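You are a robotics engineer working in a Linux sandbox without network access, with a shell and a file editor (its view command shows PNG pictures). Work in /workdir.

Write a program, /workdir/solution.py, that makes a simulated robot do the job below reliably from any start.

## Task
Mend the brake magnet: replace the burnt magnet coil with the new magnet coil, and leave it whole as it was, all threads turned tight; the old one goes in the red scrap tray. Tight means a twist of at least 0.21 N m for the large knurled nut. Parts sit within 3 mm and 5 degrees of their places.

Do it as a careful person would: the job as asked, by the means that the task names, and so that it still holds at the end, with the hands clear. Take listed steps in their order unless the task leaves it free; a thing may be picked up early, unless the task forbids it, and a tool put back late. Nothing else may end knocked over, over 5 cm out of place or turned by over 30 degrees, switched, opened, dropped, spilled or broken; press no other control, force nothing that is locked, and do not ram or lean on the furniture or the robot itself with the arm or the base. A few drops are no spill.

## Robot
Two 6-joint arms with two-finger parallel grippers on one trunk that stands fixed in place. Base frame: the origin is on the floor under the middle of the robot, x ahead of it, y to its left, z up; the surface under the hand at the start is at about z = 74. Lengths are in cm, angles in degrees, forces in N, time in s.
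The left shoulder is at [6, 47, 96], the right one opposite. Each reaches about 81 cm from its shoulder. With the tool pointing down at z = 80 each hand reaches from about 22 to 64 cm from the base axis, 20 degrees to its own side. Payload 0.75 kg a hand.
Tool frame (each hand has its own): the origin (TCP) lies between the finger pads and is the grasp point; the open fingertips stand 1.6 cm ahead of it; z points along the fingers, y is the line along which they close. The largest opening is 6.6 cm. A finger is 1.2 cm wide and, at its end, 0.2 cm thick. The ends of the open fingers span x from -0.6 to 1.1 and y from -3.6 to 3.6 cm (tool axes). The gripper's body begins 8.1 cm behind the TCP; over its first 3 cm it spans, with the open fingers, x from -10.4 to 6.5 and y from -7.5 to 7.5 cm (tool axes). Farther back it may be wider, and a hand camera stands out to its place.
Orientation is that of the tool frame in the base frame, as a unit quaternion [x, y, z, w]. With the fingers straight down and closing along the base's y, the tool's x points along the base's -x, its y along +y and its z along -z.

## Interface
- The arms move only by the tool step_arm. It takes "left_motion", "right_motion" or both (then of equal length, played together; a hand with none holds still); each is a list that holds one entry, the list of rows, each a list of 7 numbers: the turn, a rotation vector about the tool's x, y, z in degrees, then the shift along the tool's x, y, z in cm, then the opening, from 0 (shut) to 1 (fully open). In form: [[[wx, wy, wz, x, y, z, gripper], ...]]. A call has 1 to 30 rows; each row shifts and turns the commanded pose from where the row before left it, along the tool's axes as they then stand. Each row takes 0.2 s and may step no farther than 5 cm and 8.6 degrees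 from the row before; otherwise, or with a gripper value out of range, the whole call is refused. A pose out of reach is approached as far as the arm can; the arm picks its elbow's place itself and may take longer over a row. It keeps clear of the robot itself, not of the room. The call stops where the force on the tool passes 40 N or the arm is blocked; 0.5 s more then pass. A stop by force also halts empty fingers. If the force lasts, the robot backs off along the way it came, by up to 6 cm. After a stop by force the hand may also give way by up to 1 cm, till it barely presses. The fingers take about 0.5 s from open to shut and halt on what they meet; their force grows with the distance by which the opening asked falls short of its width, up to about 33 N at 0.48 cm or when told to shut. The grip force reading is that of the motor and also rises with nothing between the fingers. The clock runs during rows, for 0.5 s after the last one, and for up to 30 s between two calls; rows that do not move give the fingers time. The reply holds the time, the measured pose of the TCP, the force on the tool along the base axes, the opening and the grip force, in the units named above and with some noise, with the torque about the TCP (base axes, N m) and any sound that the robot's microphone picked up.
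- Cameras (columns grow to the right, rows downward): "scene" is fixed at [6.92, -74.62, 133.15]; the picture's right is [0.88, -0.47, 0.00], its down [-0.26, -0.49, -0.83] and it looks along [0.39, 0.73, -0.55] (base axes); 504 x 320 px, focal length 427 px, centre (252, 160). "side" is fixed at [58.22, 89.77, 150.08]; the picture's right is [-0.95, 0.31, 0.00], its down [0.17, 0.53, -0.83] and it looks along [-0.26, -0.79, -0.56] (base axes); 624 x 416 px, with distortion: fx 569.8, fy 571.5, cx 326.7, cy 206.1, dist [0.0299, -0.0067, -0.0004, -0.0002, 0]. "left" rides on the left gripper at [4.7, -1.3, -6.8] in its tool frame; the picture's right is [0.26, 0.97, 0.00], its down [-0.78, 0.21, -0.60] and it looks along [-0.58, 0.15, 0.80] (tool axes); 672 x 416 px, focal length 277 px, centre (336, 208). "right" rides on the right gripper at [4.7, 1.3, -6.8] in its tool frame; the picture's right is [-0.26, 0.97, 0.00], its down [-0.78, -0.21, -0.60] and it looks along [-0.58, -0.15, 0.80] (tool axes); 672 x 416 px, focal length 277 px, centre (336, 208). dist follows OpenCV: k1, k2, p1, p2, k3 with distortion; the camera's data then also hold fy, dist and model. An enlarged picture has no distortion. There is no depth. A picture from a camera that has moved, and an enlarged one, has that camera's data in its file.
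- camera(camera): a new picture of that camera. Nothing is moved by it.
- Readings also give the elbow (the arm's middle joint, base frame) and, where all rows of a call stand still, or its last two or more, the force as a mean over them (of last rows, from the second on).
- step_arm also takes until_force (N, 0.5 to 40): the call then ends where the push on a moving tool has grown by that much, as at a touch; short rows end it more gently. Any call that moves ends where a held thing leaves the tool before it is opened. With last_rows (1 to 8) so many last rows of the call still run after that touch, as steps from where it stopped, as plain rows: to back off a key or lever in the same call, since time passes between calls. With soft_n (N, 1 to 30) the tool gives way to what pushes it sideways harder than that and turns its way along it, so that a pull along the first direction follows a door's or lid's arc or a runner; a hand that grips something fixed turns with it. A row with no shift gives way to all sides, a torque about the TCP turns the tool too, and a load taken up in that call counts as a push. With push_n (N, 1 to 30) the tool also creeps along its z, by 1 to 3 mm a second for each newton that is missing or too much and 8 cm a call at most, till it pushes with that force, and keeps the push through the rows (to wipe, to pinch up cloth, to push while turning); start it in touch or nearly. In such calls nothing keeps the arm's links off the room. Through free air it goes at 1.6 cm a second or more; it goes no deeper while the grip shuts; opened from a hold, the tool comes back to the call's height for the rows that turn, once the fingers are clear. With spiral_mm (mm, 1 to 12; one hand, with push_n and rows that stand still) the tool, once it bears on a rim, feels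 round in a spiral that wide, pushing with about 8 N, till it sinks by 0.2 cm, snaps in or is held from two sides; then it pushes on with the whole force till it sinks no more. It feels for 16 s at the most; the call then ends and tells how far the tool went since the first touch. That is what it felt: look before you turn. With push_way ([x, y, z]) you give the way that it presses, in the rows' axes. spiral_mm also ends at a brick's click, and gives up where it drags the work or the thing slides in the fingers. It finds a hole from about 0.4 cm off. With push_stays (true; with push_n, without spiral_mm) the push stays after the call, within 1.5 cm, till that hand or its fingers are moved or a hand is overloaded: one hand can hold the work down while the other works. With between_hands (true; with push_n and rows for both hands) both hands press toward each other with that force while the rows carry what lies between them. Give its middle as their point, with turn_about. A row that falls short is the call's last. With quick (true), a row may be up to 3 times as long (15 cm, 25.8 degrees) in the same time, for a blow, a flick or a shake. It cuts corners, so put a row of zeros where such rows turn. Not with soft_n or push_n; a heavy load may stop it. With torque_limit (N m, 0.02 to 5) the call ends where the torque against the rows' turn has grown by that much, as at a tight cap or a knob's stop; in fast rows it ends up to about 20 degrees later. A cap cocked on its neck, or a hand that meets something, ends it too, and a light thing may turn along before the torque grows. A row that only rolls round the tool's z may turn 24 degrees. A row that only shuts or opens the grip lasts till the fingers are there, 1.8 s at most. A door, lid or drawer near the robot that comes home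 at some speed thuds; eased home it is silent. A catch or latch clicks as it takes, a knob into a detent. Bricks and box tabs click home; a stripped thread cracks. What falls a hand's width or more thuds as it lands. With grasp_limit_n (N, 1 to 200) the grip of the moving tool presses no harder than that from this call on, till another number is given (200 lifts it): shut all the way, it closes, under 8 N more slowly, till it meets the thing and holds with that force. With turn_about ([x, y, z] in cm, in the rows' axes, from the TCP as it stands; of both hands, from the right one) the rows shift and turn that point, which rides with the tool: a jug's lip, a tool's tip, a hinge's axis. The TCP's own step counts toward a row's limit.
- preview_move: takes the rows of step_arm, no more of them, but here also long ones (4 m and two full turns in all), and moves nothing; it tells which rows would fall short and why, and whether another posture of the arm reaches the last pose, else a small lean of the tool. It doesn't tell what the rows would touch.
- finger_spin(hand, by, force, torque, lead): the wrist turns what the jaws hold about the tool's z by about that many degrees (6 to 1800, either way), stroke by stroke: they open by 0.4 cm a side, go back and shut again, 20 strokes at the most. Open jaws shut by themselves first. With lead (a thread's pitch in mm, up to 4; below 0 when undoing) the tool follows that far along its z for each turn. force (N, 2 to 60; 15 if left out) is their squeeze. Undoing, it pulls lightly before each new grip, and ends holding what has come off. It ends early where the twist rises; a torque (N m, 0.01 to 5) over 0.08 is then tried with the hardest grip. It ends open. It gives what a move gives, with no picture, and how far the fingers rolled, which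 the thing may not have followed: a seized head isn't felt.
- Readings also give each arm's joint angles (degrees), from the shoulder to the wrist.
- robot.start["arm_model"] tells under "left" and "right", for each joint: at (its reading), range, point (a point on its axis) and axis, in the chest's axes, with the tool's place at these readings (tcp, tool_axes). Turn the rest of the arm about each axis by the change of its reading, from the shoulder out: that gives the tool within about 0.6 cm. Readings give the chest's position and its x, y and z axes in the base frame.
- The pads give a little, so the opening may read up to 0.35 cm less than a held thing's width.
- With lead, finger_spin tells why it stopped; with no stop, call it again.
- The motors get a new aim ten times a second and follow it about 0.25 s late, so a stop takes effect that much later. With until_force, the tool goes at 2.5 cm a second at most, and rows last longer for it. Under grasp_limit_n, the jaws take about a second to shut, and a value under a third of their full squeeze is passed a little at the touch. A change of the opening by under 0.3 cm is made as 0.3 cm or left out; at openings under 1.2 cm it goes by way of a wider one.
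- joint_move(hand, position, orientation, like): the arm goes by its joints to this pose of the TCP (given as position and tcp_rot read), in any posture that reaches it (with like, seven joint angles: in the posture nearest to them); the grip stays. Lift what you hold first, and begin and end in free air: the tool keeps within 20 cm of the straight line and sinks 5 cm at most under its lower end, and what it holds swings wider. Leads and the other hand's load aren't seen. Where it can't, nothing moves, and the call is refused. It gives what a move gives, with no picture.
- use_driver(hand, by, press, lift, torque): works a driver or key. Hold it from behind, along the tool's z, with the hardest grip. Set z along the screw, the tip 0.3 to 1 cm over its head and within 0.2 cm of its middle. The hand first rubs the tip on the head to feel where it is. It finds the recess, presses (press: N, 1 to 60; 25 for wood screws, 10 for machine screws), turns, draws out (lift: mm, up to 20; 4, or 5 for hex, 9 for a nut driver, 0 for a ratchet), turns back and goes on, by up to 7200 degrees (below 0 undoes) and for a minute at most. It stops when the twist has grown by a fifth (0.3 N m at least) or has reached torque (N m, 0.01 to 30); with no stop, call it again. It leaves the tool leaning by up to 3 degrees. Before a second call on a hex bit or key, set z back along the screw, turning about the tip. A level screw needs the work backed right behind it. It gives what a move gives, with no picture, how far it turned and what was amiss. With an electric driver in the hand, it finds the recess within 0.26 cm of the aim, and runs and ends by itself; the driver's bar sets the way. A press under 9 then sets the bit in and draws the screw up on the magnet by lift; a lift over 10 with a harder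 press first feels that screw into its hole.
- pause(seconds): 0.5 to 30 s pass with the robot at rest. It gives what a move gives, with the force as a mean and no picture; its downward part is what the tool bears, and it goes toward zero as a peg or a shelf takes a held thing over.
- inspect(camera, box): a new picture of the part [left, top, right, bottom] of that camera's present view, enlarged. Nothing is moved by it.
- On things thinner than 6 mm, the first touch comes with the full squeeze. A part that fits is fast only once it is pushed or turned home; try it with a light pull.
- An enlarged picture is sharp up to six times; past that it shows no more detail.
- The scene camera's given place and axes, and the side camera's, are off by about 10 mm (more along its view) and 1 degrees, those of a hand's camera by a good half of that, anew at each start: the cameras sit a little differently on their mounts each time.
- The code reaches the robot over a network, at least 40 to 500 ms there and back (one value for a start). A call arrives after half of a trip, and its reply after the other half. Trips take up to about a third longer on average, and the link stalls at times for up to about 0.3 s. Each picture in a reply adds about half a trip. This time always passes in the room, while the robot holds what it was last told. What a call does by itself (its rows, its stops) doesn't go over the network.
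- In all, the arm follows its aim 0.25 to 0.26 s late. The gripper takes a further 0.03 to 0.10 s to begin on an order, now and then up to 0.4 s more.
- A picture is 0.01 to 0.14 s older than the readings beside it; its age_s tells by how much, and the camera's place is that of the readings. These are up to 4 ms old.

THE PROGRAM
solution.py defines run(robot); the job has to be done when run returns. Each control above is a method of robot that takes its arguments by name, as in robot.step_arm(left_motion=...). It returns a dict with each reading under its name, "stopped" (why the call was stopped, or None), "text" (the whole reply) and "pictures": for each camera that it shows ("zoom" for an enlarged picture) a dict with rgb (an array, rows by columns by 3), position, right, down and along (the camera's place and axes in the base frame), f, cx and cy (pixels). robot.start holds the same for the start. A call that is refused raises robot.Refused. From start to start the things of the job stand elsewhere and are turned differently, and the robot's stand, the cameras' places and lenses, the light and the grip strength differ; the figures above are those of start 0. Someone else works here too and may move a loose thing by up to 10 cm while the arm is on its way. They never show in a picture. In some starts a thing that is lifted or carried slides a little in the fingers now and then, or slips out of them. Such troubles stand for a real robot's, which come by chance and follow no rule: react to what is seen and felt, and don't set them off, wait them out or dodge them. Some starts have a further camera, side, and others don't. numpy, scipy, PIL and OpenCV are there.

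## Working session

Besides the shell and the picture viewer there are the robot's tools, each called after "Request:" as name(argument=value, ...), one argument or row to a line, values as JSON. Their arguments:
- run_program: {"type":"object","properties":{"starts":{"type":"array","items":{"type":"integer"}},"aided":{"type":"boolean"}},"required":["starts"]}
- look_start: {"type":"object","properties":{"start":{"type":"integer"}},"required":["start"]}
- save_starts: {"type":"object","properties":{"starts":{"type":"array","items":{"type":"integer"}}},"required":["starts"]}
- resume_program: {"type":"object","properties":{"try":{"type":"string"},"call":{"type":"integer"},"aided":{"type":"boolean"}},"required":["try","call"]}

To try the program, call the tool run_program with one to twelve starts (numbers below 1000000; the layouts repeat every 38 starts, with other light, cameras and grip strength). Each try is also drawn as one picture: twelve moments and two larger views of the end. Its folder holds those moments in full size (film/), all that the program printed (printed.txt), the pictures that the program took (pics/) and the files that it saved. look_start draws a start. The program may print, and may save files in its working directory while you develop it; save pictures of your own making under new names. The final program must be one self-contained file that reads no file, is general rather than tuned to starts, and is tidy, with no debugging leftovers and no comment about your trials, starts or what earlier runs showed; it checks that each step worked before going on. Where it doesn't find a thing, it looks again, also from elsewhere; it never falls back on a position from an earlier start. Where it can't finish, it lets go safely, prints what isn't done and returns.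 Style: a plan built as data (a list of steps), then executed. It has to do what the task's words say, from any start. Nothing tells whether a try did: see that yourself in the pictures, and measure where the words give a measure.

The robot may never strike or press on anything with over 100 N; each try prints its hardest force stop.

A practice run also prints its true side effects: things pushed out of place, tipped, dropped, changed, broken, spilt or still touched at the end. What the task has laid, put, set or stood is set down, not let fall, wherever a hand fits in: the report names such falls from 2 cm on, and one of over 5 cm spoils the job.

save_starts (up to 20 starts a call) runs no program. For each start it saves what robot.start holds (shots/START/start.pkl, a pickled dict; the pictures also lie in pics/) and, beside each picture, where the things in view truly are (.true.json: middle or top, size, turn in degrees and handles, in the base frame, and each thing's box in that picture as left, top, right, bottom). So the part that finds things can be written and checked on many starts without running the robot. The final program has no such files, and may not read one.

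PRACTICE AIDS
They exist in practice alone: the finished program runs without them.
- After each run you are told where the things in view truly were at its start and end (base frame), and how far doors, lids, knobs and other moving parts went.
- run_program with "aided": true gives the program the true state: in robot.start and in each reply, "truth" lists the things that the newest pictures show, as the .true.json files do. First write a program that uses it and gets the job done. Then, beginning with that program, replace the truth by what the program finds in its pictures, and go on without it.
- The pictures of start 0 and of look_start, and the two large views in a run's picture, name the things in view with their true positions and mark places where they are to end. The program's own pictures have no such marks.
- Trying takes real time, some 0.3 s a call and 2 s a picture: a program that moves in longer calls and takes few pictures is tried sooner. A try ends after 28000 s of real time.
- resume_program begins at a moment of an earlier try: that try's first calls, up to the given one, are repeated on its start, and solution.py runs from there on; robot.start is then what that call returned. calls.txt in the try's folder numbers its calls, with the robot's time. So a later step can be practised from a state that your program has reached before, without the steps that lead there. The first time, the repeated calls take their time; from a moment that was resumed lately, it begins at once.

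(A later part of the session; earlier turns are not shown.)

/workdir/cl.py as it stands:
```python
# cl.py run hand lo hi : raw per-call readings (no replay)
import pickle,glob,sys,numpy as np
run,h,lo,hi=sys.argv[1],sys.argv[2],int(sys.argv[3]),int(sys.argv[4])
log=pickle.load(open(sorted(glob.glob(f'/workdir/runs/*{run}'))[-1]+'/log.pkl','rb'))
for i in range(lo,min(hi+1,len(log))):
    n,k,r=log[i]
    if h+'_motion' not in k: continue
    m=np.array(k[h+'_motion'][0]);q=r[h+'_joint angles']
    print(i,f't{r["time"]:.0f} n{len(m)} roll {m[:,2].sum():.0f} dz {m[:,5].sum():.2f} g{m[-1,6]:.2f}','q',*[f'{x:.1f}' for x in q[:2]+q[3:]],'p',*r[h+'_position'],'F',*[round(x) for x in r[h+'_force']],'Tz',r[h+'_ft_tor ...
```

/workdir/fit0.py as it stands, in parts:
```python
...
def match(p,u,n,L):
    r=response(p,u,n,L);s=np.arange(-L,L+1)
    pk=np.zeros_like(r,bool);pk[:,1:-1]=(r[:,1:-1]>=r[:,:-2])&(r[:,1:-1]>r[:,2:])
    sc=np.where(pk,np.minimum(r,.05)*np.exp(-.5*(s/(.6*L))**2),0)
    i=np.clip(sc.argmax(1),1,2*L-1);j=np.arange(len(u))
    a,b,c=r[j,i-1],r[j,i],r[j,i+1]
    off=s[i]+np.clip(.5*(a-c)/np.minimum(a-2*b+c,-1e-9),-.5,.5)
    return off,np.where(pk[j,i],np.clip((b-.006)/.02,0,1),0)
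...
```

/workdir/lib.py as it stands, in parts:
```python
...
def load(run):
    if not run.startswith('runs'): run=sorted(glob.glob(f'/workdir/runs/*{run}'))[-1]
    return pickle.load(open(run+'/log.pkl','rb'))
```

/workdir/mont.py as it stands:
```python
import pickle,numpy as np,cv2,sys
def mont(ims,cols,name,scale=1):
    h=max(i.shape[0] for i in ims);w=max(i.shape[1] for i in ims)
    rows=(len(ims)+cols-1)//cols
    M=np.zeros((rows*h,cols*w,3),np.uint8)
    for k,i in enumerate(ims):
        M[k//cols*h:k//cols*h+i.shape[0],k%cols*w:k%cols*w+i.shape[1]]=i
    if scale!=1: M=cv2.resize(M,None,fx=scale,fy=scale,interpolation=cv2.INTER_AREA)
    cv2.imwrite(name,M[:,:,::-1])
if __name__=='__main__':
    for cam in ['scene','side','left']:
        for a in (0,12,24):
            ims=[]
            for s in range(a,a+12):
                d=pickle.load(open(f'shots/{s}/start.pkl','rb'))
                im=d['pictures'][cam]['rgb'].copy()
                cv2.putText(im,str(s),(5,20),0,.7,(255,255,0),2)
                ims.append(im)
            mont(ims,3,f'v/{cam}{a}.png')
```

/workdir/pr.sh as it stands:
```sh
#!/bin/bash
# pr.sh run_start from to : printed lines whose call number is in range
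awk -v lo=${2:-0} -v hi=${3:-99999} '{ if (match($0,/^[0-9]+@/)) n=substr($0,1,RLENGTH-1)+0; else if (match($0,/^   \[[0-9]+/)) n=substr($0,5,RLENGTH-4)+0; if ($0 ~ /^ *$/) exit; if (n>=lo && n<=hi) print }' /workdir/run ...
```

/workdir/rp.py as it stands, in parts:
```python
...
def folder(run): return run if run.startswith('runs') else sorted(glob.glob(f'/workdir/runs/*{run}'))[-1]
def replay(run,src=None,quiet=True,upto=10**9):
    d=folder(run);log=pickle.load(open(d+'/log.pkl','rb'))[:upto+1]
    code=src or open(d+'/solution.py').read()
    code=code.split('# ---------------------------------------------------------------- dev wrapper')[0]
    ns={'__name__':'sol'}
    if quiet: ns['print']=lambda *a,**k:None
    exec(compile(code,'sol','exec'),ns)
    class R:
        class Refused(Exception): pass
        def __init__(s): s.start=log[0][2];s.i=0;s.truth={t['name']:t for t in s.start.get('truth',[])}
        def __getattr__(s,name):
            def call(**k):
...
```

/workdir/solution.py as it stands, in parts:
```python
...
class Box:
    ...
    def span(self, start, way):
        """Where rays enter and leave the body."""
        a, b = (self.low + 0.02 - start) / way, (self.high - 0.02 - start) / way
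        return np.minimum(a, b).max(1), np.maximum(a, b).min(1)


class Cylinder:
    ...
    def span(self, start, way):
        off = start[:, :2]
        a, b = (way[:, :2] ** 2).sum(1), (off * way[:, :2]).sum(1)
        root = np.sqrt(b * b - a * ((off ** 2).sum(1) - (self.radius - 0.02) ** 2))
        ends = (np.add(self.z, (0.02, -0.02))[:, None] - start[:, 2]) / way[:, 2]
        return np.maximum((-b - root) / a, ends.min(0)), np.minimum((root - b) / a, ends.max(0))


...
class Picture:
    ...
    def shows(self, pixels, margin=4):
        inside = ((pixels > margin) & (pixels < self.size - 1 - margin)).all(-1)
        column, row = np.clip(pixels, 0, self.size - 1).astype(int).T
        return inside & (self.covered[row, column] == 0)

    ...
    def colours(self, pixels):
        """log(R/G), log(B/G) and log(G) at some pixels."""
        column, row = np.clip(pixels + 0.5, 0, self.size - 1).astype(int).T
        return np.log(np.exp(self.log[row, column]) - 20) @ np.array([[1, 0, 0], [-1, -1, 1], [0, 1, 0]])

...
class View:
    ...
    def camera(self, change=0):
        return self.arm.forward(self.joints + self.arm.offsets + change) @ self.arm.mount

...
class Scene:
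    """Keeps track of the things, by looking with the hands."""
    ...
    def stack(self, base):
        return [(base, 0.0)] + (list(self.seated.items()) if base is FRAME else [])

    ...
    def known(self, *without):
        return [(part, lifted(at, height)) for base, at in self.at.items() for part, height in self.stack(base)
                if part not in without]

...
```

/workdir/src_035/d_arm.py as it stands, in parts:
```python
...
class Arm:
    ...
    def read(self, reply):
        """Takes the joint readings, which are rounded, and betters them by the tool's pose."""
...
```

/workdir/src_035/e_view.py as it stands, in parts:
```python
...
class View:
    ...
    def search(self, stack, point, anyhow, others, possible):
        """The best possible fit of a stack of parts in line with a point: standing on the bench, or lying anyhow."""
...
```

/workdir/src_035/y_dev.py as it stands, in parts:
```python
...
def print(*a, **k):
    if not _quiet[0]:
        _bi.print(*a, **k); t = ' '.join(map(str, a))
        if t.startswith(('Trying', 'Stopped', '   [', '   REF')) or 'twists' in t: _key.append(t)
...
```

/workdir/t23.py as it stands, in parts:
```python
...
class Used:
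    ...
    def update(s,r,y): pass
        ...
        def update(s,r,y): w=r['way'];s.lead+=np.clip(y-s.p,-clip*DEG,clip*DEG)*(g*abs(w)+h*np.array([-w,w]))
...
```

```bash
cd /workdir; python3 cl.py 036_start73 right 176 192; ./pr.sh 036_start62 200 280 170 | head -40; python3 rp.py 036_start62 183 199
```

```text
176 t340 n18 roll -135 dz 0.65 g0.00 q 46.8 56.7 34.5 -2.4 85.8 -143.0 p 47.21 -4.28 86.94 F -9 -8 -1 Tz -0.02 w 2.97 
177 t341 n1 roll -15 dz 0.00 g0.00 q 46.8 56.6 34.8 -2.4 85.5 -157.9 p 47.23 -4.24 86.84 F 3 4 1 Tz -0.03 w 2.97 
178 t342 n2 roll -0 dz 0.94 g0.00 q 46.8 56.6 36.1 -2.1 85.0 -157.9 p 46.96 -4.4 86.23 F 2 4 2 Tz 0.03 w 2.97 
180 t344 n2 roll -0 dz 0.25 g0.00 q 46.8 57.3 35.8 -2.3 84.9 -158.2 p 47.01 -4.42 85.67 F -7 -7 0 Tz 0.0 w 2.97 
181 t345 n2 roll 0 dz -0.01 g0.00 q 46.8 57.9 34.5 -2.2 85.5 -157.8 p 47.08 -4.27 85.69 F -12 -13 -2 Tz 0.0 w 2.97 
182 t346 n3 roll -0 dz 1.05 g0.00 q 46.8 58.0 35.0 -2.3 84.8 -157.8 p 47.15 -4.26 85.3 F 6 7 13 Tz -0.09 w 2.97 
183 t350 n14 roll 310 dz 0.00 g0.00 q 46.9 58.3 35.0 -2.6 84.6 151.5 p 47.18 -4.27 85.06 F -5 -7 3 Tz 0.05 w 2.97 
184 t351 n3 roll -0 dz -2.65 g0.00 q 47.0 58.3 35.0 -2.6 84.7 151.7 p 47.16 -4.27 85.06 F 9 10 -12 Tz -0.03 w 2.97 
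185 t352 n2 roll 0 dz -0.59 g0.00 q 46.9 58.3 34.9 -2.5 84.8 151.6 p 47.14 -4.3 85.1 F 18 20 -12 Tz 0.01 w 2.97 
186 t353 n2 roll -0 dz -0.42 g0.00 q 46.9 57.9 35.8 -2.4 84.1 151.5 p 47.17 -4.29 85.09 F 9 9 3 Tz 0.01 w 2.97 2 (right hand): the force on the tool passed its limit at 40
187 t355 n28 roll -153 dz 4.72 g0.00 q 46.9 57.6 36.2 -2.4 83.7 151.5 p 47.16 -4.3 85.09 F 6 7 4 Tz 0.04 w 2.97 3 (right hand): the force on the tool passed its limit at 40
188 t357 n28 roll -154 dz 4.71 g0.00 q 46.9 57.4 36.6 -2.4 83.4 151.6 p 47.16 -4.31 85.1 F 6 7 1 Tz 0.02 w 2.97 3 (right hand): the force on the tool passed its limit at 40
189 t359 n28 roll -154 dz 4.72 g0.00 q 46.9 57.6 36.2 -2.4 84.0 151.6 p 47.1 -4.35 85.16 F 5 5 -1 Tz -0.02 w 2.97 4 (right hand): the force on the tool passed its limit at 40
190 t360 n28 roll -154 dz 4.82 g0.00 q 46.8 57.8 35.5 -2.4 84.9 151.5 p 47.09 -4.45 85.33 F 5 4 -6 Tz -0.02 w 3.0 4 (right hand): the force on the tool passed its limit at 40
191 t362 n28 roll -154 dz 5.04 g0.00 q 46.8 57.3 36.4 -2.4 84.0 151.5 p 47.11 -4.44 85.31 F 6 7 0 Tz 0.01 w 2.97 3 (right hand): the force on the tool passed its limit at 40
192 t364 n28 roll -154 dz 4.98 g0.00 q 46.8 57.6 35.9 -2.4 84.6 151.6 p 47.1 -4.45 85.35 F -4 -4 -2 Tz 0.04 w 3.0 4 (right hand): the force on the tool passed its limit at 40
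204@426 spot knurled nut l True m0.66/0.66/112 [ 37.45  34.72  75.57] y-109.6 t90 STRAY False T[36.3, 42.0, 75.5] 150.0 90
204@426 next_leg ===== knurled nut > bench left pinch 0 lean -52 turn 0 efforts 7.2 13.7 tilt 12 [ 36.  43.]
206@439 confirm knurled nut l True m0.61/0.61/102 [ 35.41  34.74  75.57] y-111.3 t90 STRAY False T[36.3, 42.0, 75.5] 150.0 90
208@441 confirm knurled nut l False m0.04/0.00/102 [ 35.41  34.74  75.57] y-111.3 t90 STRAY False T[36.3, 42.0, 75.5] 150.0 90
Trying again: the knurled nut is not where it was
213@449 spot knurled nut l True m0.65/0.65/112 [ 38.59  33.98  75.57] y-106.0 t90 STRAY False T[36.3, 42.0, 75.5] 150.0 90
213@449 next_leg ===== knurled nut > bench left pinch 1 lean 52 turn 180 efforts 11.1 12.4 tilt 12 [ 36.  43.]
215@462 confirm knurled nut l False m0.30/0.30/131 [ 38.59  33.98  75.57] y-106.0 t90 STRAY False T[36.3, 42.0, 75.5] 150.0 90
218@467 spot knurled nut l True m0.77/0.77/113 [ 39.97  35.73  75.57] y-111.3 t90 STRAY False T[36.3, 42.0, 75.5] 150.0 90
218@467 next_leg ===== knurled nut > bench left pinch 2 lean -52 turn 15 efforts 22.7 15.7 tilt 12 [ 36.  43.]
220@481 confirm knurled nut l True m0.46/0.46/74 [ 37.95  35.15  75.57] y-111.7 t90 STRAY False T[36.3, 42.0, 75.5] 150.0 90
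222@483 confirm knurled nut l False m0.00/0.00/108 [ 37.95  35.15  75.57] y-111.7 t90 STRAY False T[36.3, 42.0, 75.5] 150.0 90
Trying again: the knurled nut is not where it was
227@490 spot knurled nut l True m0.61/0.61/112 [ 40.98  33.07  75.57] y-106.4 t90 STRAY False T[36.3, 42.0, 75.5] 150.0 90
227@490 next_leg ===== knurled nut > bench left pinch 1 lean 38 turn 180 efforts 18.6 6.7 tilt 0 [ 36.  43.]
229@503 confirm knurled nut l False m0.31/0.00/120 [ 40.98  33.07  75.57] y-106.4 t90 STRAY False T[36.3, 42.0, 75.5] 150.0 90
232@508 spot knurled nut l True m0.77/0.77/113 [ 42.63  34.66  75.57] y-112.9 t90 STRAY False T[36.3, 42.0, 75.5] 150.0 90
232@508 next_leg ===== knurled nut > bench left pinch 1 lean 52 turn 180 efforts 17.3 12.4 tilt 12 [ 36.  43.]
234@523 confirm knurled nut l False m0.27/0.27/132 [ 42.63  34.66  75.57] y-112.9 t90 STRAY False T[36.3, 42.0, 75.5] 150.0 90
237@527 spot knurled nut l True m0.79/0.79/112 [ 43.09  35.17  75.57] y-113.4 t90 STRAY False T[36.3, 42.0, 75.5] 150.0 90
237@527 next_leg ===== knurled nut > bench left pinch 2 lean -52 turn 0 efforts 16.5 15.7 tilt 12 [ 36.  43.]
239@540 confirm knurled nut l True m0.53/0.53/120 [ 40.94  34.6   75.57] y-114.4 t90 STRAY False T[36.3, 42.0, 75.5] 150.0 90
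241@542 confirm knurled nut l False m0.06/0.00/111 [ 40.94  34.6   75.57] y-114.4 t90 STRAY False T[36.3, 42.0, 75.5] 150.0 90
Trying again: the knurled nut is not where it was
246@550 spot knurled nut l True m0.57/0.57/111 [ 43.77  36.41  75.57] y-108.9 t90 STRAY False T[36.3, 42.0, 75.5] 150.0 90
246@550 next_leg ===== knurled nut > bench left pinch 2 lean -68 turn 0 efforts 10.2 21.5 tilt 24 [ 36.  43.]
248@563 confirm knurled nut l False m0.40/0.40/129 [ 43.77  36.41  75.57] y-108.9 t90 STRAY False T[36.3, 42.0, 75.5] 150.0 90
251@567 spot knurled nut l True m0.80/0.80/111 [ 44.34  36.67  75.57] y-110.4 t90 STRAY False T[36.3, 42.0, 75.5] 150.0 90
251@567 next_leg ===== knurled nut > bench left pinch 1 lean -68 turn 0 efforts 10.2 20.5 tilt 24 [ 36.  43.]
253@578 confirm knurled nut l False m0.30/0.30/133 [ 44.34  36.67  75.57] y-110.4 t90 STRAY False T[36.3, 42.0, 75.5] 150.0 90
256@582 spot knurled nut l True m0.78/0.78/111 [ 44.8   37.09  75.57] y-112.8 t90 STRAY False T[36.3, 42.0, 75.5] 150.0 90
256@582 next_leg ===== knurled nut > bench left pinch 1 lean -68 turn 0 efforts 9.3 20.5 tilt 24 [ 36.  43.]
258@593 confirm knurled nut l False m0.31/0.31/133 [ 44.8   37.09  75.57] y-112.8 t90 STRAY False T[36.3, 42.0, 75.5] 150.0 90
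261@598 spot knurled nut l True m0.78/0.78/113 [ 44.84  37.16  75.57] y-113.7 t90 STRAY False T[36.3, 42.0, 75.5] 150.0 90
261@598 next_leg ===== knurled nut > bench left pinch 1 lean -68 turn 0 efforts 9.2 20.5 tilt 24 [ 36.  43.]
263@609 confirm knurled nut l False m0.31/0.31/133 [ 44.84  37.16  75.57] y-113.7 t90 STRAY False T[36.3, 42.0, 75.5] 150.0 90
266@613 spot knurled nut l True m0.81/0.81/113 [ 45.04  37.8   75.57] y-110.1 t90 STRAY False T[36.3, 42.0, 75.5] 150.0 90
266@613 next_leg ===== knurled nut > bench left pinch 2 lean 60 turn 180 efforts 12.3 17.3 tilt 24 [ 36.  43.]
268@624 confirm knurled nut l False m0.33/0.33/132 [ 45.04  37.8   75.57] y-110.1 t90 STRAY False T[36.3, 42.0, 75.5] 150.0 90
271@628 spot knurled nut l True m0.64/0.64/113 [ 45.84  38.78  75.57] y-112.5 t90 STRAY False T[36.3, 42.0, 75.5] 150.0 90
[186, 188, 190, 195, 197, 199]
```

View /workdir/v/a.png

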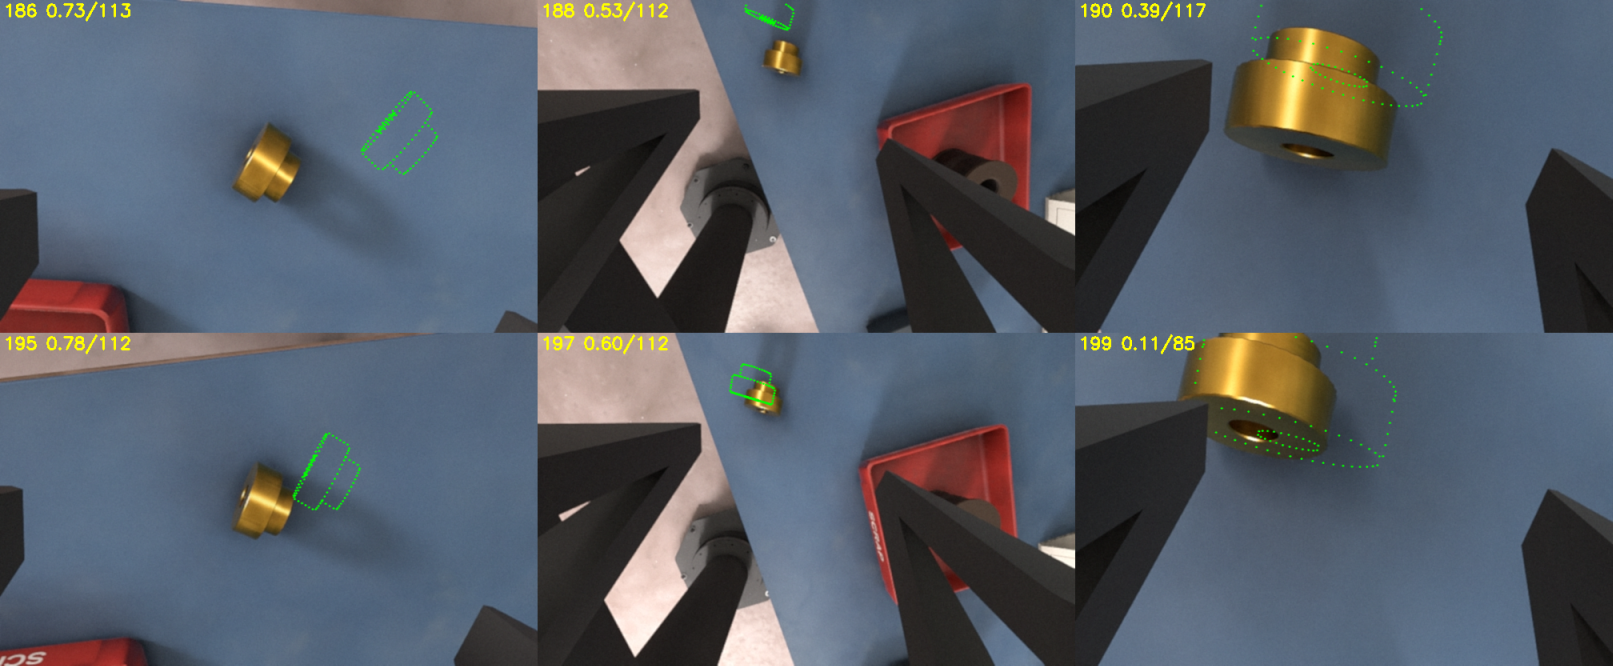

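```bash
cd /workdir; cat > t62.py <<'E'
import sys,numpy as np
from rp import *
np.set_printoptions(precision=2,suppress=True,linewidth=200)
ns=replay(sys.argv[1],upto=int(sys.argv[3]))
for i,a,v in ns['LOOKS']:
    if i>=int(sys.argv[2]): print(i,a.name,a.offsets/ns['DEG'],np.sqrt(np.diag(a.offsets_covariance))/ns['DEG'])
E
python3 t62.py 036_start62 140 230; cat t61.py; cat mont.py
```

```text
141 right [ 1.36  0.03  0.42 -2.31 -2.78 -0.02] [0.14 0.15 0.26 0.21 0.22 0.39]
144 left [-0.49 -0.14 -0.09  1.68  1.19  2.97] [0.13 0.13 0.22 0.16 0.16 0.52]
146 left [-0.5  -0.09  0.03  1.71  1.19  2.94] [0.14 0.14 0.22 0.22 0.21 0.53]
153 left [-0.54 -0.08  0.07  1.7   1.13  2.93] [0.14 0.12 0.21 0.25 0.19 0.53]
154 left [-0.54 -0.16  0.03  1.73  0.93  3.06] [0.15 0.13 0.22 0.2  0.17 0.53]
157 left [-0.55 -0.2   0.05  1.82  0.91  3.04] [0.13 0.12 0.21 0.17 0.16 0.51]
165 left [-0.56 -0.21  0.05  1.88  0.94  2.98] [0.15 0.12 0.22 0.2  0.18 0.48]
172 left [-0.56 -0.21  0.05  1.88  0.94  2.98] [0.15 0.12 0.22 0.2  0.18 0.48]
174 left [-0.61 -0.24  0.05  2.09  0.69  3.01] [0.13 0.12 0.22 0.09 0.14 0.47]
176 left [-0.6  -0.24  0.07  2.09  0.69  3.01] [0.14 0.14 0.23 0.17 0.21 0.5 ]
185 left [-0.62 -0.11  0.06  2.07  0.7   3.02] [0.58 0.51 0.74 1.78 1.78 1.84]
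186 left [-0.62 -0.11  0.06  2.07  0.7   3.02] [0.58 0.51 0.74 1.78 1.78 1.84]
188 left [-0.61 -0.25 -0.29  5.7   1.55  2.91] [0.59 0.45 0.5  0.68 1.68 1.82]
190 left [-0.63 -0.23 -0.21  6.37 -0.22  3.03] [0.56 0.44 0.49 0.54 1.14 1.61]
194 left [-0.63 -0.23 -0.21  6.37 -0.22  3.03] [0.8  0.66 0.86 1.85 2.1  2.39]
195 left [-0.63 -0.23 -0.21  6.37 -0.22  3.03] [0.8  0.66 0.86 1.85 2.1  2.39]
197 left [-0.78 -0.41 -0.57 10.56 -0.46  4.24] [0.8  0.61 0.66 0.53 2.02 2.33]
199 left [-1.06 -0.23 -0.51 10.76 -2.88  4.74] [0.73 0.57 0.62 0.45 1.16 1.94]
203 left [-1.06 -0.23 -0.51 10.76 -2.88  4.74] [0.92 0.76 0.94 1.82 2.11 2.62]
204 left [-1.06 -0.23 -0.51 10.76 -2.88  4.74] [0.92 0.76 0.94 1.82 2.11 2.62]
206 left [-1.01 -0.45 -0.98 12.91 -3.47  4.07] [0.92 0.71 0.78 0.49 2.01 2.55]
208 left [-1.52 -0.2  -1.13 12.63 -5.02  5.24] [0.82 0.64 0.76 0.48 1.23 2.07]
212 left [-1.52 -0.2  -1.13 12.63 -5.02  5.24] [0.99 0.81 1.04 1.83 2.15 2.72]
213 left [-1.52 -0.2  -1.13 12.63 -5.02  5.24] [0.99 0.81 1.04 1.83 2.15 2.72]
215 left [-1.65 -0.39 -1.44 14.02 -5.62  6.34] [0.99 0.77 0.9  0.58 2.04 2.64]
217 left [-1.65 -0.39 -1.44 14.02 -5.62  6.34] [1.14 0.91 1.14 1.86 2.7  3.18]
218 left [-1.65 -0.39 -1.44 14.02 -5.62  6.34] [1.14 0.91 1.14 1.86 2.7  3.18]
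220 left [-1.58 -0.25 -1.14 10.01 -6.01  5.55] [1.14 0.85 1.01 0.46 2.68 3.04]
222 left [-2.63  0.27 -1.46  9.77 -8.41  5.43] [0.96 0.8  1.   0.47 1.68 2.35]
226 left [-2.63  0.27 -1.46  9.77 -8.41  5.43] [1.11 0.94 1.22 1.83 2.44 2.94]
227 left [-2.63  0.27 -1.46  9.77 -8.41  5.43] [1.11 0.94 1.22 1.83 2.44 2.94]
229 left [-2.61  0.11 -1.73 14.58 -9.17  4.23] [1.11 0.9  1.13 0.63 2.29 2.83]
import glob,pickle,re,sys,numpy as np
for d in sorted(sum([glob.glob(f'runs/{p}*') for p in sys.argv[1:]],[])):
    try: txt=open(d+'/printed.txt').read().split('\n')
    except Exception: continue
    if not any('held thing left' in l for l in txt): continue
    log=pickle.load(open(d+'/log.pkl','rb'));part=None
    for n,l in enumerate(txt):
        if not l.strip() and len(l)>100: break
        m=re.search(r'===== (.*?) >',l)
        if m: part=m[1]
        m=re.match(r'   \[(\d+) step_arm.*\((\w+) hand\): the held thing left',l)
        if m:
            r=log[int(m[1])][2];p=r[m[2]+'_position']
            nxt=next((x for x in txt[n:] if f'spot {part}' in x and 'True' in x.split(' m')[0]),'')
            t=re.search(r'T\[(.*?)\] (\S+) (\S+)',nxt)
            if t:
                c=np.array(eval(t[1]));print(d[5:],m[1],part,p,'->',c,'tilt',t[3],'moved %.1f'%np.linalg.norm((c-p)[:2]),'found after',int(nxt.split('@')[0])-int(m[1]))
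            else: print(d[5:],m[1],part,p,'not found')
import pickle,numpy as np,cv2,sys
def mont(ims,cols,name,scale=1):
    h=max(i.shape[0] for i in ims);w=max(i.shape[1] for i in ims)
    rows=(len(ims)+cols-1)//cols
    M=np.zeros((rows*h,cols*w,3),np.uint8)
    for k,i in enumerate(ims):
        M[k//cols*h:k//cols*h+i.shape[0],k%cols*w:k%cols*w+i.shape[1]]=i
    if scale!=1: M=cv2.resize(M,None,fx=scale,fy=scale,interpolation=cv2.INTER_AREA)
    cv2.imwrite(name,M[:,:,::-1])
if __name__=='__main__':
    for cam in ['scene','side','left']:
        for a in (0,12,24):
            ims=[]
            for s in range(a,a+12):
                d=pickle.load(open(f'shots/{s}/start.pkl','rb'))
                im=d['pictures'][cam]['rgb'].copy()
                cv2.putText(im,str(s),(5,20),0,.7,(255,255,0),2)
                ims.append(im)
            mont(ims,3,f'v/{cam}{a}.png')
```

```bash
cd /workdir; python3 - <<'E'
import pickle,cv2
from mont import mont
log=pickle.load(open('runs/036_start57/log.pkl','rb'))
ims=[]
for i in (71,73,74,79,80,86,104,140,195):
    p=list(log[i][2]['pictures'].values())[0]['rgb'].copy();cv2.putText(p,str(i),(4,20),0,.7,(255,255,0),2);ims.append(p)
mont(ims,3,'v/a.png',.8)
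E
```

```text
(no output)
```

View /workdir/v/a.png

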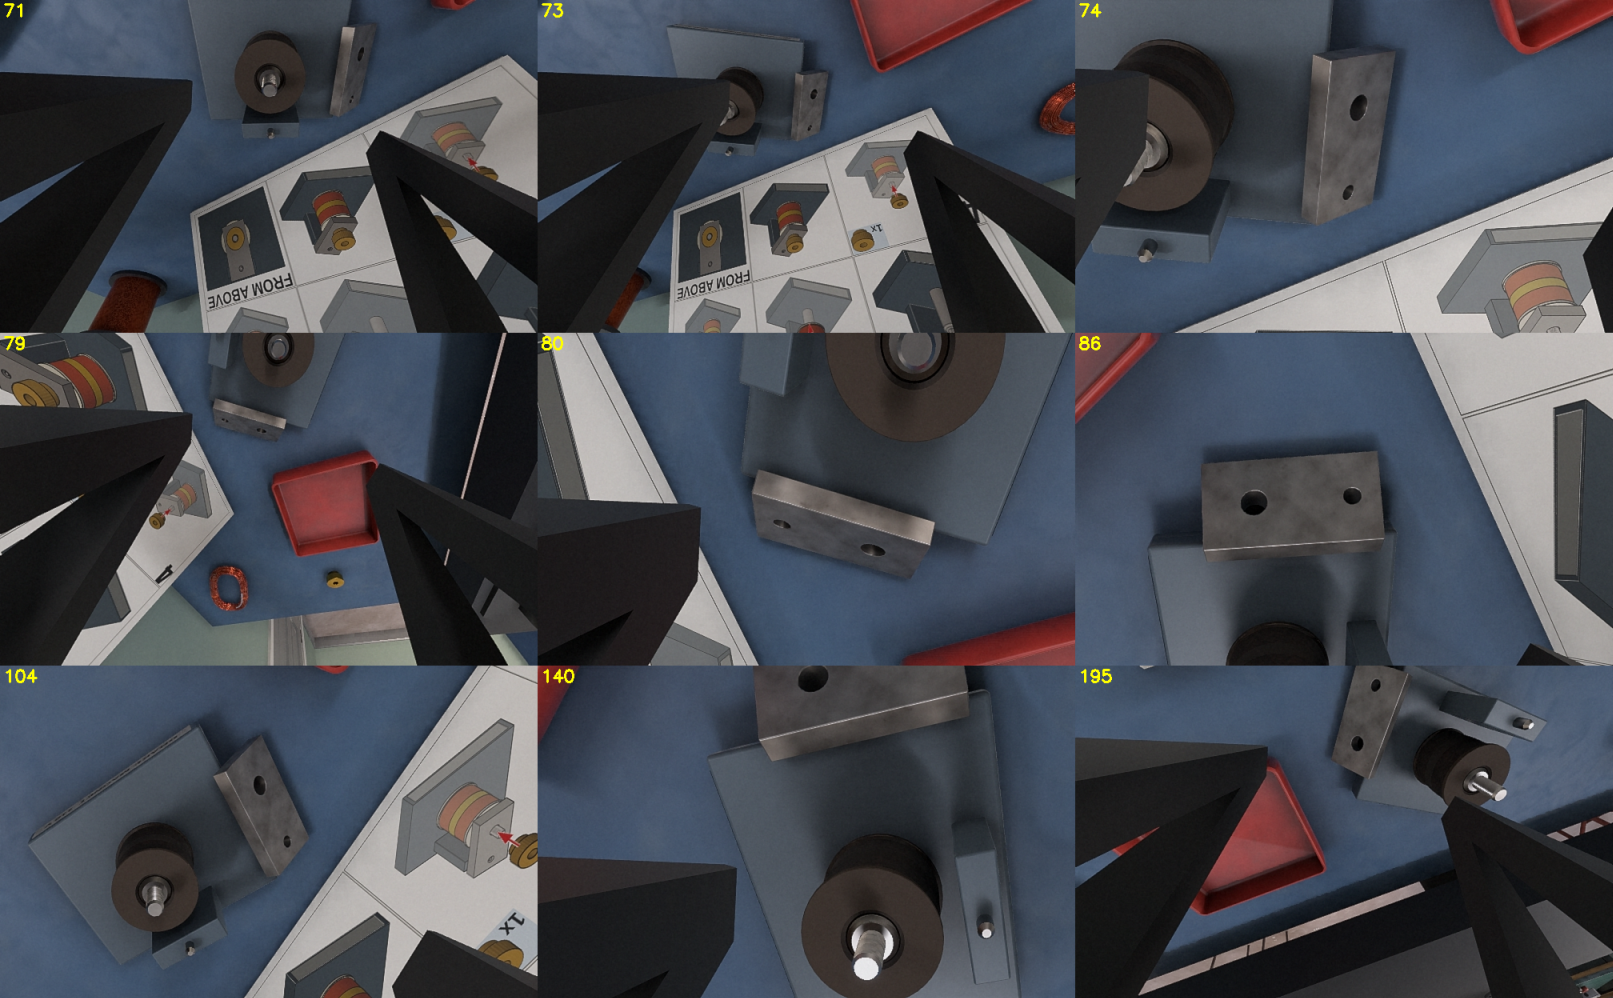

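```bash
cd /workdir; cat > t63.py <<'E'
import glob,pickle,re,sys,numpy as np
from scipy.spatial.transform import Rotation as R
N={'knurled nut': 'large knurled nut', 'yoke plate': 'yoke plate', 'new coil': 'new magnet coil', 'burnt coil': 'burnt magnet coil'}
tot=0
for d in sorted(sum([glob.glob(f'runs/{p}*') for p in sys.argv[1:]],[])):
    try: txt=open(d+'/printed.txt').read().split('\n')
    except Exception: continue
    tot+=1
    if not any('held thing left' in l for l in txt): continue
    try: log=pickle.load(open(d+'/log.pkl','rb'));part=None
    except Exception: continue
    T={}
    for e in log[:16]: T.update({t['name']:t for t in e[2].get('truth',[])})
    if 'brake magnet frame' not in T: continue
    F=np.array(T['brake magnet frame']['centre']);Tr=np.array(T['red scrap tray']['centre'])
    for n,l in enumerate(txt):
        if not l.strip() and len(l)>100: break
        m=re.search(r'===== (.*?) > (\S+)',l)
        if m: part=m[1];to=m[2]
        m=re.match(r'   \[(\d+) step_arm.*row (\d+) \((\w+) hand\): the held thing left',l)
        if m:
            i=int(m[1]);r=log[i][2];p=np.array(r[m[3]+'_position'])
            t=next((t for e in log[i+1:] for t in e[2].get('truth',[]) if t['name']==N[part]),None)
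            if t:
                c=np.array(t['centre']);print(d[5:],i,part,'>',to,'row',m[2],'z %.0f'%p[2],'dF %.0f'%np.linalg.norm((p-F)[:2]),'-> z',c[2],'tilt',t['tilt'],'dF %.0f dT %.0f moved %.1f'%(np.linalg.norm((c-F)[:2]),np.linalg.norm((c-Tr)[:2]),np.linalg.norm((c-p)[:2])))
print(tot)
E
python3 t63.py 01 02 03; ls exp; ls runs | tr '\n' ' '
```

```text
018_start9 104 burnt coil > scrap row 5 z 92 dF 14 -> z 76.5 tilt 0 dF 14 dT 27 moved 1.2
023_start25 68 knurled nut > bench row 8 z 86 dF 3 -> z 84.3 tilt 0 dF 0 dT 23 moved 3.1
023_start25 132 burnt coil > scrap row 9 z 84 dF 1 -> z 78.7 tilt 0 dF 0 dT 23 moved 1.0
023_start34 60 yoke plate > bench row 3 z 77 dF 23 -> z 74.6 tilt 0 dF 23 dT 46 moved 0.6
023_start34 72 yoke plate > bench row 4 z 90 dF 24 -> z 74.5 tilt 0 dF 23 dT 47 moved 0.8
023_start6 147 knurled nut > magnet row 6 z 78 dF 17 -> z 75.0 tilt 0 dF 17 dT 53 moved 1.1
024_start11 225 yoke plate > bench row 9 z 83 dF 38 -> z 74.5 tilt 0 dF 38 dT 15 moved 0.2
024_start11 306 yoke plate > bench row 17 z 89 dF 40 -> z 74.5 tilt 0 dF 42 dT 20 moved 4.4
027_start11 247 yoke plate > magnet row 12 z 91 dF 24 -> z 76.9 tilt 28 dF 29 dT 6 moved 5.1
027_start35 216 knurled nut > magnet row 8 z 85 dF 1 -> z 84.2 tilt 0 dF 1 dT 21 moved 2.2
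027_start37 54 knurled nut > bench row 27 z 80 dF 27 -> z 75.0 tilt 0 dF 27 dT 48 moved 0.2
027_start37 261 knurled nut > magnet row 1 z 84 dF 2 -> z 83.4 tilt 0 dF 0 dT 21 moved 1.9
027_start37 262 knurled nut > magnet row 1 z 84 dF 2 -> z 83.4 tilt 0 dF 0 dT 21 moved 1.9
029_start11 182 knurled nut > magnet row 5 z 91 dF 40 -> z 75.0 tilt 0 dF 41 dT 21 moved 1.4
029_start24 46 knurled nut > bench row 5 z 91 dF 8 -> z 75.0 tilt 180 dF 19 dT 9 moved 10.8
030_start24 195 knurled nut > magnet row 6 z 78 dF 50 -> z 75.0 tilt 0 dF 50 dT 29 moved 0.3
031_start47 317 knurled nut > magnet row 3 z 88 dF 1 -> z 84.2 tilt 0 dF 1 dT 35 moved 0.3
031_start56 152 yoke plate > magnet row 4 z 89 dF 27 -> z 74.5 tilt 0 dF 27 dT 59 moved 0.1
033_start45 55 knurled nut > bench row 5 z 91 dF 3 -> z 75.5 tilt 90 dF 21 dT 48 moved 18.2
033_start46 58 knurled nut > bench row 10 z 91 dF 6 -> z 75.0 tilt 180 dF 10 dT 20 moved 4.3
033_start46 93 yoke plate > bench row 19 z 80 dF 41 -> z 74.5 tilt 0 dF 41 dT 18 moved 0.3
034_start38 64 yoke plate > bench row 9 z 86 dF 2 -> z 81.8 tilt 0 dF 2 dT 22 moved 0.9
034_start38 140 new coil > magnet row 11 z 91 dF 12 -> z 76.6 tilt 90 dF 15 dT 36 moved 4.0
034_start38 157 new coil > bench row 23 z 83 dF 29 -> z 76.5 tilt 180 dF 26 dT 48 moved 2.4
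034_start50 100 new coil > bench row 5 z 91 dF 31 -> z 76.5 tilt 0 dF 33 dT 53 moved 1.8
034_start50 166 yoke plate > magnet row 6 z 92 dF 15 -> z 74.5 tilt 0 dF 13 dT 31 moved 2.3
034_start57 86 burnt coil > scrap row 8 z 87 dF 0 -> z 78.7 tilt 0 dF 0 dT 21 moved 0.3
036_start57 67 yoke plate > bench row 5 z 91 dF 7 -> z 75.8 tilt 134 dF 8 dT 17 moved 2.3
036_start59 73 yoke plate > bench row 17 z 79 dF 28 -> z 74.5 tilt 0 dF 27 dT 53 moved 0.3
036_start62 181 knurled nut > magnet row 5 z 91 dF 40 -> z 75.5 tilt 90 dF 39 dT 20 moved 0.6
036_start75 72 yoke plate > bench row 18 z 79 dF 36 -> z 74.5 tilt 0 dF 36 dT 57 moved 0.3
97
e15.py
e16.py
e19.py
e20.py
e21.py
e22.py
r.py
x28.py
x32.py
x35.py
003_start0 004_start3 005_start3 006_start14 006_start26 006_start3 007_start3 008_start3 009_start3 010_start3 011_start0 011_start1 011_start11 011_start17 011_start18 011_start2 011_start25 011_start34 011_start35 011_start36 011_start6 011_start9 012_start3 012_start35 013_start35 014_start3 014_start35 015_start35 016_start35 017_start3 017_start35 018_start0 018_start35 018_start6 018_start9 019_start9 020_start9 021_start35 022_start11 022_start17 022_start18 022_start25 022_start34 022_start6 023_start11 023_start17 023_start18 023_start25 023_start34 023_start6 024_start11 024_start18 025_start18 025_start28 025_start35 025_start9 026_start11 026_start18 026_start35 026_start37 027_start11 027_start18 027_start35 027_start37 028_start11 029_start11 029_start24 029_start35 029_start37 030_start24 031_start44 031_start47 031_start55 031_start56 031_start63 031_start72 032_start55 033_start38 033_start39 033_start40 033_start41 033_start42 033_start43 033_start45 033_start46 033_start48 033_start50 033_start51 033_start85 034_start38 034_start39 034_start50 034_start51 034_start52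 034_start53 034_start54 034_start57 035_start57 036_start57 036_start58 036_start59 036_start60 036_start61 036_start62 036_start73 036_start75 
```

```bash
cd /workdir; python3 - <<'E'
import pickle
log=pickle.load(open('runs/036_start57/log.pkl','rb'))
for t in log[74][2]['truth']: print(t)
E
cat exp/x28.py exp/e22.py; cat ed.py
```

```text
{'name': 'brake magnet frame', 'centre': [36.1, 10.8, 78.7], 'size': [13.0, 11.0, 9.5], 'yaw': -123.0, 'tilt': 0, 'foot_top_z': [74.0, 83.5]}
{'name': 'new magnet coil', 'centre': [28.7, -15.7, 76.5], 'size': [5.1, 5.1, 5.0], 'yaw': 68.0, 'tilt': 0, 'foot_top_z': [74.0, 79.0]}
{'name': 'yoke plate', 'centre': [41.1, 16.7, 75.8], 'size': [4.0, 7.5, 1.1], 'yaw': 57.0, 'tilt': 134, 'foot_top_z': [74.0, 77.6]}
{'name': 'large knurled nut', 'centre': [35.7, 50.1, 75.0], 'size': [3.2, 3.0, 2.0], 'yaw': 59.0, 'tilt': 0, 'foot_top_z': [74.0, 76.0]}
{'name': 'burnt magnet coil', 'centre': [36.1, 10.8, 78.7], 'size': [5.1, 5.1, 5.0], 'yaw': -123.0, 'tilt': 0, 'foot_top_z': [76.2, 81.2]}
{'name': 'scrap', 'top': [34.5, 32.0, 74.4], 'size': [14.4, 12.4], 'yaw': -90.0}
{'name': 'red scrap tray', 'centre': [34.5, 32.0, 75.5], 'size': [15.0, 13.0, 3.0], 'yaw': -90.0, 'tilt': 0, 'foot_top_z': [74.0, 77.0]}
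{'name': 'leaflet', 'centre': [57.6, 8.4, 87.3], 'size': [42.0, 19.3, 26.5], 'yaw': -91.0, 'tilt': 0, 'foot_top_z': [74.0, 100.5]}
{'name': 'tied wire hank', 'centre': [57.6, 49.0, 74.6], 'size': [15.9, 7.9, 1.3], 'yaw': -110.0, 'tilt': 0, 'foot_top_z': [74.0, 75.3]}
{'name': 'magnet wire reel', 'centre': [58.5, -41.0, 79.8], 'size': [12.5, 12.5, 11.6], 'yaw': 0.0, 'tilt': 0, 'foot_top_z': [74.0, 85.6]}

RESUME = ('027_start11', 170)
_lower = Job.lower
def _exp(self, arm, goal, within, wriggle=(0.12, 0.22, 0.32)):
    if arm.held is not PLATE or not wriggle: return _lower(self, arm, goal, within, wriggle)
    top = lifted(goal, 0.35)
    rel = lambda: (inv(self.at[FRAME]) @ arm.tool @ arm.hold)[:3, 3]
    for method in ('press', 'spiral'):
        for off in ((0.3, 0), (-0.3, 0), (0, 0.3), (0, -0.3), (0.2, -0.2)):
            g = pose(self.at[FRAME][:3, :3] @ (*off, 0)) @ top
            arm.go(lifted(g, 1.2), pace=1, learn=False); arm.go(lifted(g, 0.8)); arm.settle(lifted(g, 0.35), 0.1, tries=3)
            short = lambda: self.shortfall(arm, lifted(g, -0.7) @ arm.hold)
            track = [rel()]
            if method == 'press':
                arm.go(lifted(g, -0.9), pace=0.6, learn=False); track.append(rel())
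                for radius in (0.12, 0.24, 0.36):
                    if short() > 0.35:
                        at = lifted(g, short() - 0.7) @ arm.hold
                        arm.go(*(pose((*radius * heading(a), 0)) @ spun(at, 10 * DEG * radius * np.sin(1.5 * a)) @ inv(arm.hold) for a in np.arange(16) * np.pi / 4), learn=False, press=6)
                        track.append(rel())
            else:
                way = (arm.tool[:3, :3].T @ (0, 0, -1)).tolist()
                r = arm.robot.step_arm(left_motion=[[[0] * 7] * 2], push_n=8, spiral_mm=5, push_way=way)
                arm.restart(r); track.append(rel())
            print(_now(), method, off, 'IN' if short() < 0.35 else 'out', *track, arm.opening)
            arm.go(lifted(arm.tool, 0.5), lifted(top, 1.2), pace=1, learn=False)
        self.check_hold(arm.look(PLATE.points(arm.tool @ arm.hold)))
    raise SystemError
Job.lower = _exp
def raw(arm, q, rows=2, still=4):
    target = arm.forward(q); step = inv(arm.command) @ target; arm.command = target
    turn, shift = turn_of(step), step[:3, 3]
    return arm.play([np.r_[turn / DEG, moved(pose(turn=-turn * k / rows), shift)] / rows for k in range(rows)] + [STILL] * still)
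def ewt(arm):
    m, ax, pv = arm.chain(arm.joints)
    return np.array([norm(p[:2] - arm.shoulder[:2]) for p in (pv[2], pv[4], moved(m, (0, 0, 1.8)))])
def run(robot):
    job = Job(robot); job.survey()
    for _ in range(3):
        leg = Planner(job, NEW_COIL).to_bench()
        if job.take(leg): break
    arm = leg.arm
    yaw = -arm.side * 62 * DEG
    for lean in (-15, 0, 15, 32):
        for w in (50, 52, 54, 55.5, 57, 58.2):
            t = w + 20 * np.sin(lean * DEG)
            if t > 66: break
            goal = tool_pose((*(arm.shoulder[:2] + t * heading(yaw)), BENCH_Z + 10), yaw, lean * DEG)
            if w == 50: arm.travel(goal)
            else: arm.go(goal)
            q = arm.joints.copy(); e = ewt(arm)
            stop = raw(arm, q - np.r_[0, 5, 0, 0, 0, 0] * DEG)
            print(f'twists lean {lean} ewt {e} q {q[[1,2,4]]/DEG} rose {(q[1]-arm.joints[1])/DEG:.2f} {stop} {arm.opening}')
            if q[1] - arm.joints[1] < 1 * DEG:
                q = arm.joints.copy(); q[4] += (lean + 45) * DEG
                raw(arm, q, 12); q[1] -= 8 * DEG; raw(arm, q, 6)
                print('tucked', arm.joints / DEG)
                break
def edit(p,*pairs):
    p='/workdir/src/'+p;s=open(p).read()
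    for a,b in pairs:
        if isinstance(a,tuple): i=s.index(a[0]);a=s[i:s.index(a[1],i)]
        assert s.count(a)==1,(a,s.count(a))
        s=s.replace(a,b)
    open(p,'w').write(s)
```

```bash
cd /workdir; cat > t64.py <<'E'
# colour samples of parts' surfaces in confirmed fits
import sys,pickle,glob,numpy as np
from rp import *
out=[]
for run in sys.argv[1:]:
    d=folder(run);code=open(d+'/solution.py').read().split('# ---------------------------------------------------------------- dev wrapper')[0]
    code+='''
SAMPLES=[]
_c=Scene.confirm
def _c2(self,view,thing,*a,**k):
    r=_c(self,view,thing,*a,**k)
    if r and self.bench and thing not in self.strays:
        p=view.picture;px=np.stack(np.meshgrid(np.arange(8,p.size[0]-8,6.),np.arange(8,p.size[1]-8,6.)),-1).reshape(-1,2)
        px=px[p.shows(px)];rays=np.c_[(px-p.centre)/p.f,np.ones(len(px))]
        things=[(part,inv(view.camera())@at) for part,at in self.known()]+[(None,at) for _,at in view.hiding]
        depth=np.full(len(px),1e9);who=np.full(len(px),-1)
        for n,(part,at) in enumerate(things):
            for s in (part or view.arm.held).shapes:
                with np.errstate(all='ignore'): e,l=s.span(np.tile(inv(at)[:3,3],(len(px),1)),rays@at[:3,:3])
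                hit=(e<l)&(e>0)&(e<depth);depth[hit]=e[hit];who[hit]=n
        for n,(part,at) in enumerate(things):
            if part in [q for q,_ in self.stack(thing)] and (who==n).sum()>15:
                SAMPLES.append((part.name,(p.colours(px[who==n])-view.arm.bench_colour).astype(np.float32)))
    return r
Scene.confirm=_c2
'''
    ns=replay(run,code,upto=200)
    pickle.dump(ns['SAMPLES'],open(f'/tmp/col_{run}.pkl','wb'))
    del ns
E
(python3 t64.py 036_start58 036_start59 036_start60 036_start61 034_start38 034_start39 033_start40 033_start41 033_start42 &  python3 t64.py 036_start73 036_start75 034_start50 034_start51 034_start52 034_start53 033_start43 033_start46 033_start48; wait); ls /tmp/col_* | wc -l
```

```text
Still running in the background as job /tmp/bash_jobs.1000/1042fc87a14e (pid 8527).
```

```bash
ls /tmp/col_* | wc -l; ps aux | grep t64 | head -3; free -m
```

```text
14
agent     8787  0.0  0.0   4320  2652 ?        S    23:23   0:00 grep t64
               total        used        free      shared  buff/cache   available
Mem:            3984        2620        1194          13         396        1364
Swap:              0           0           0
```

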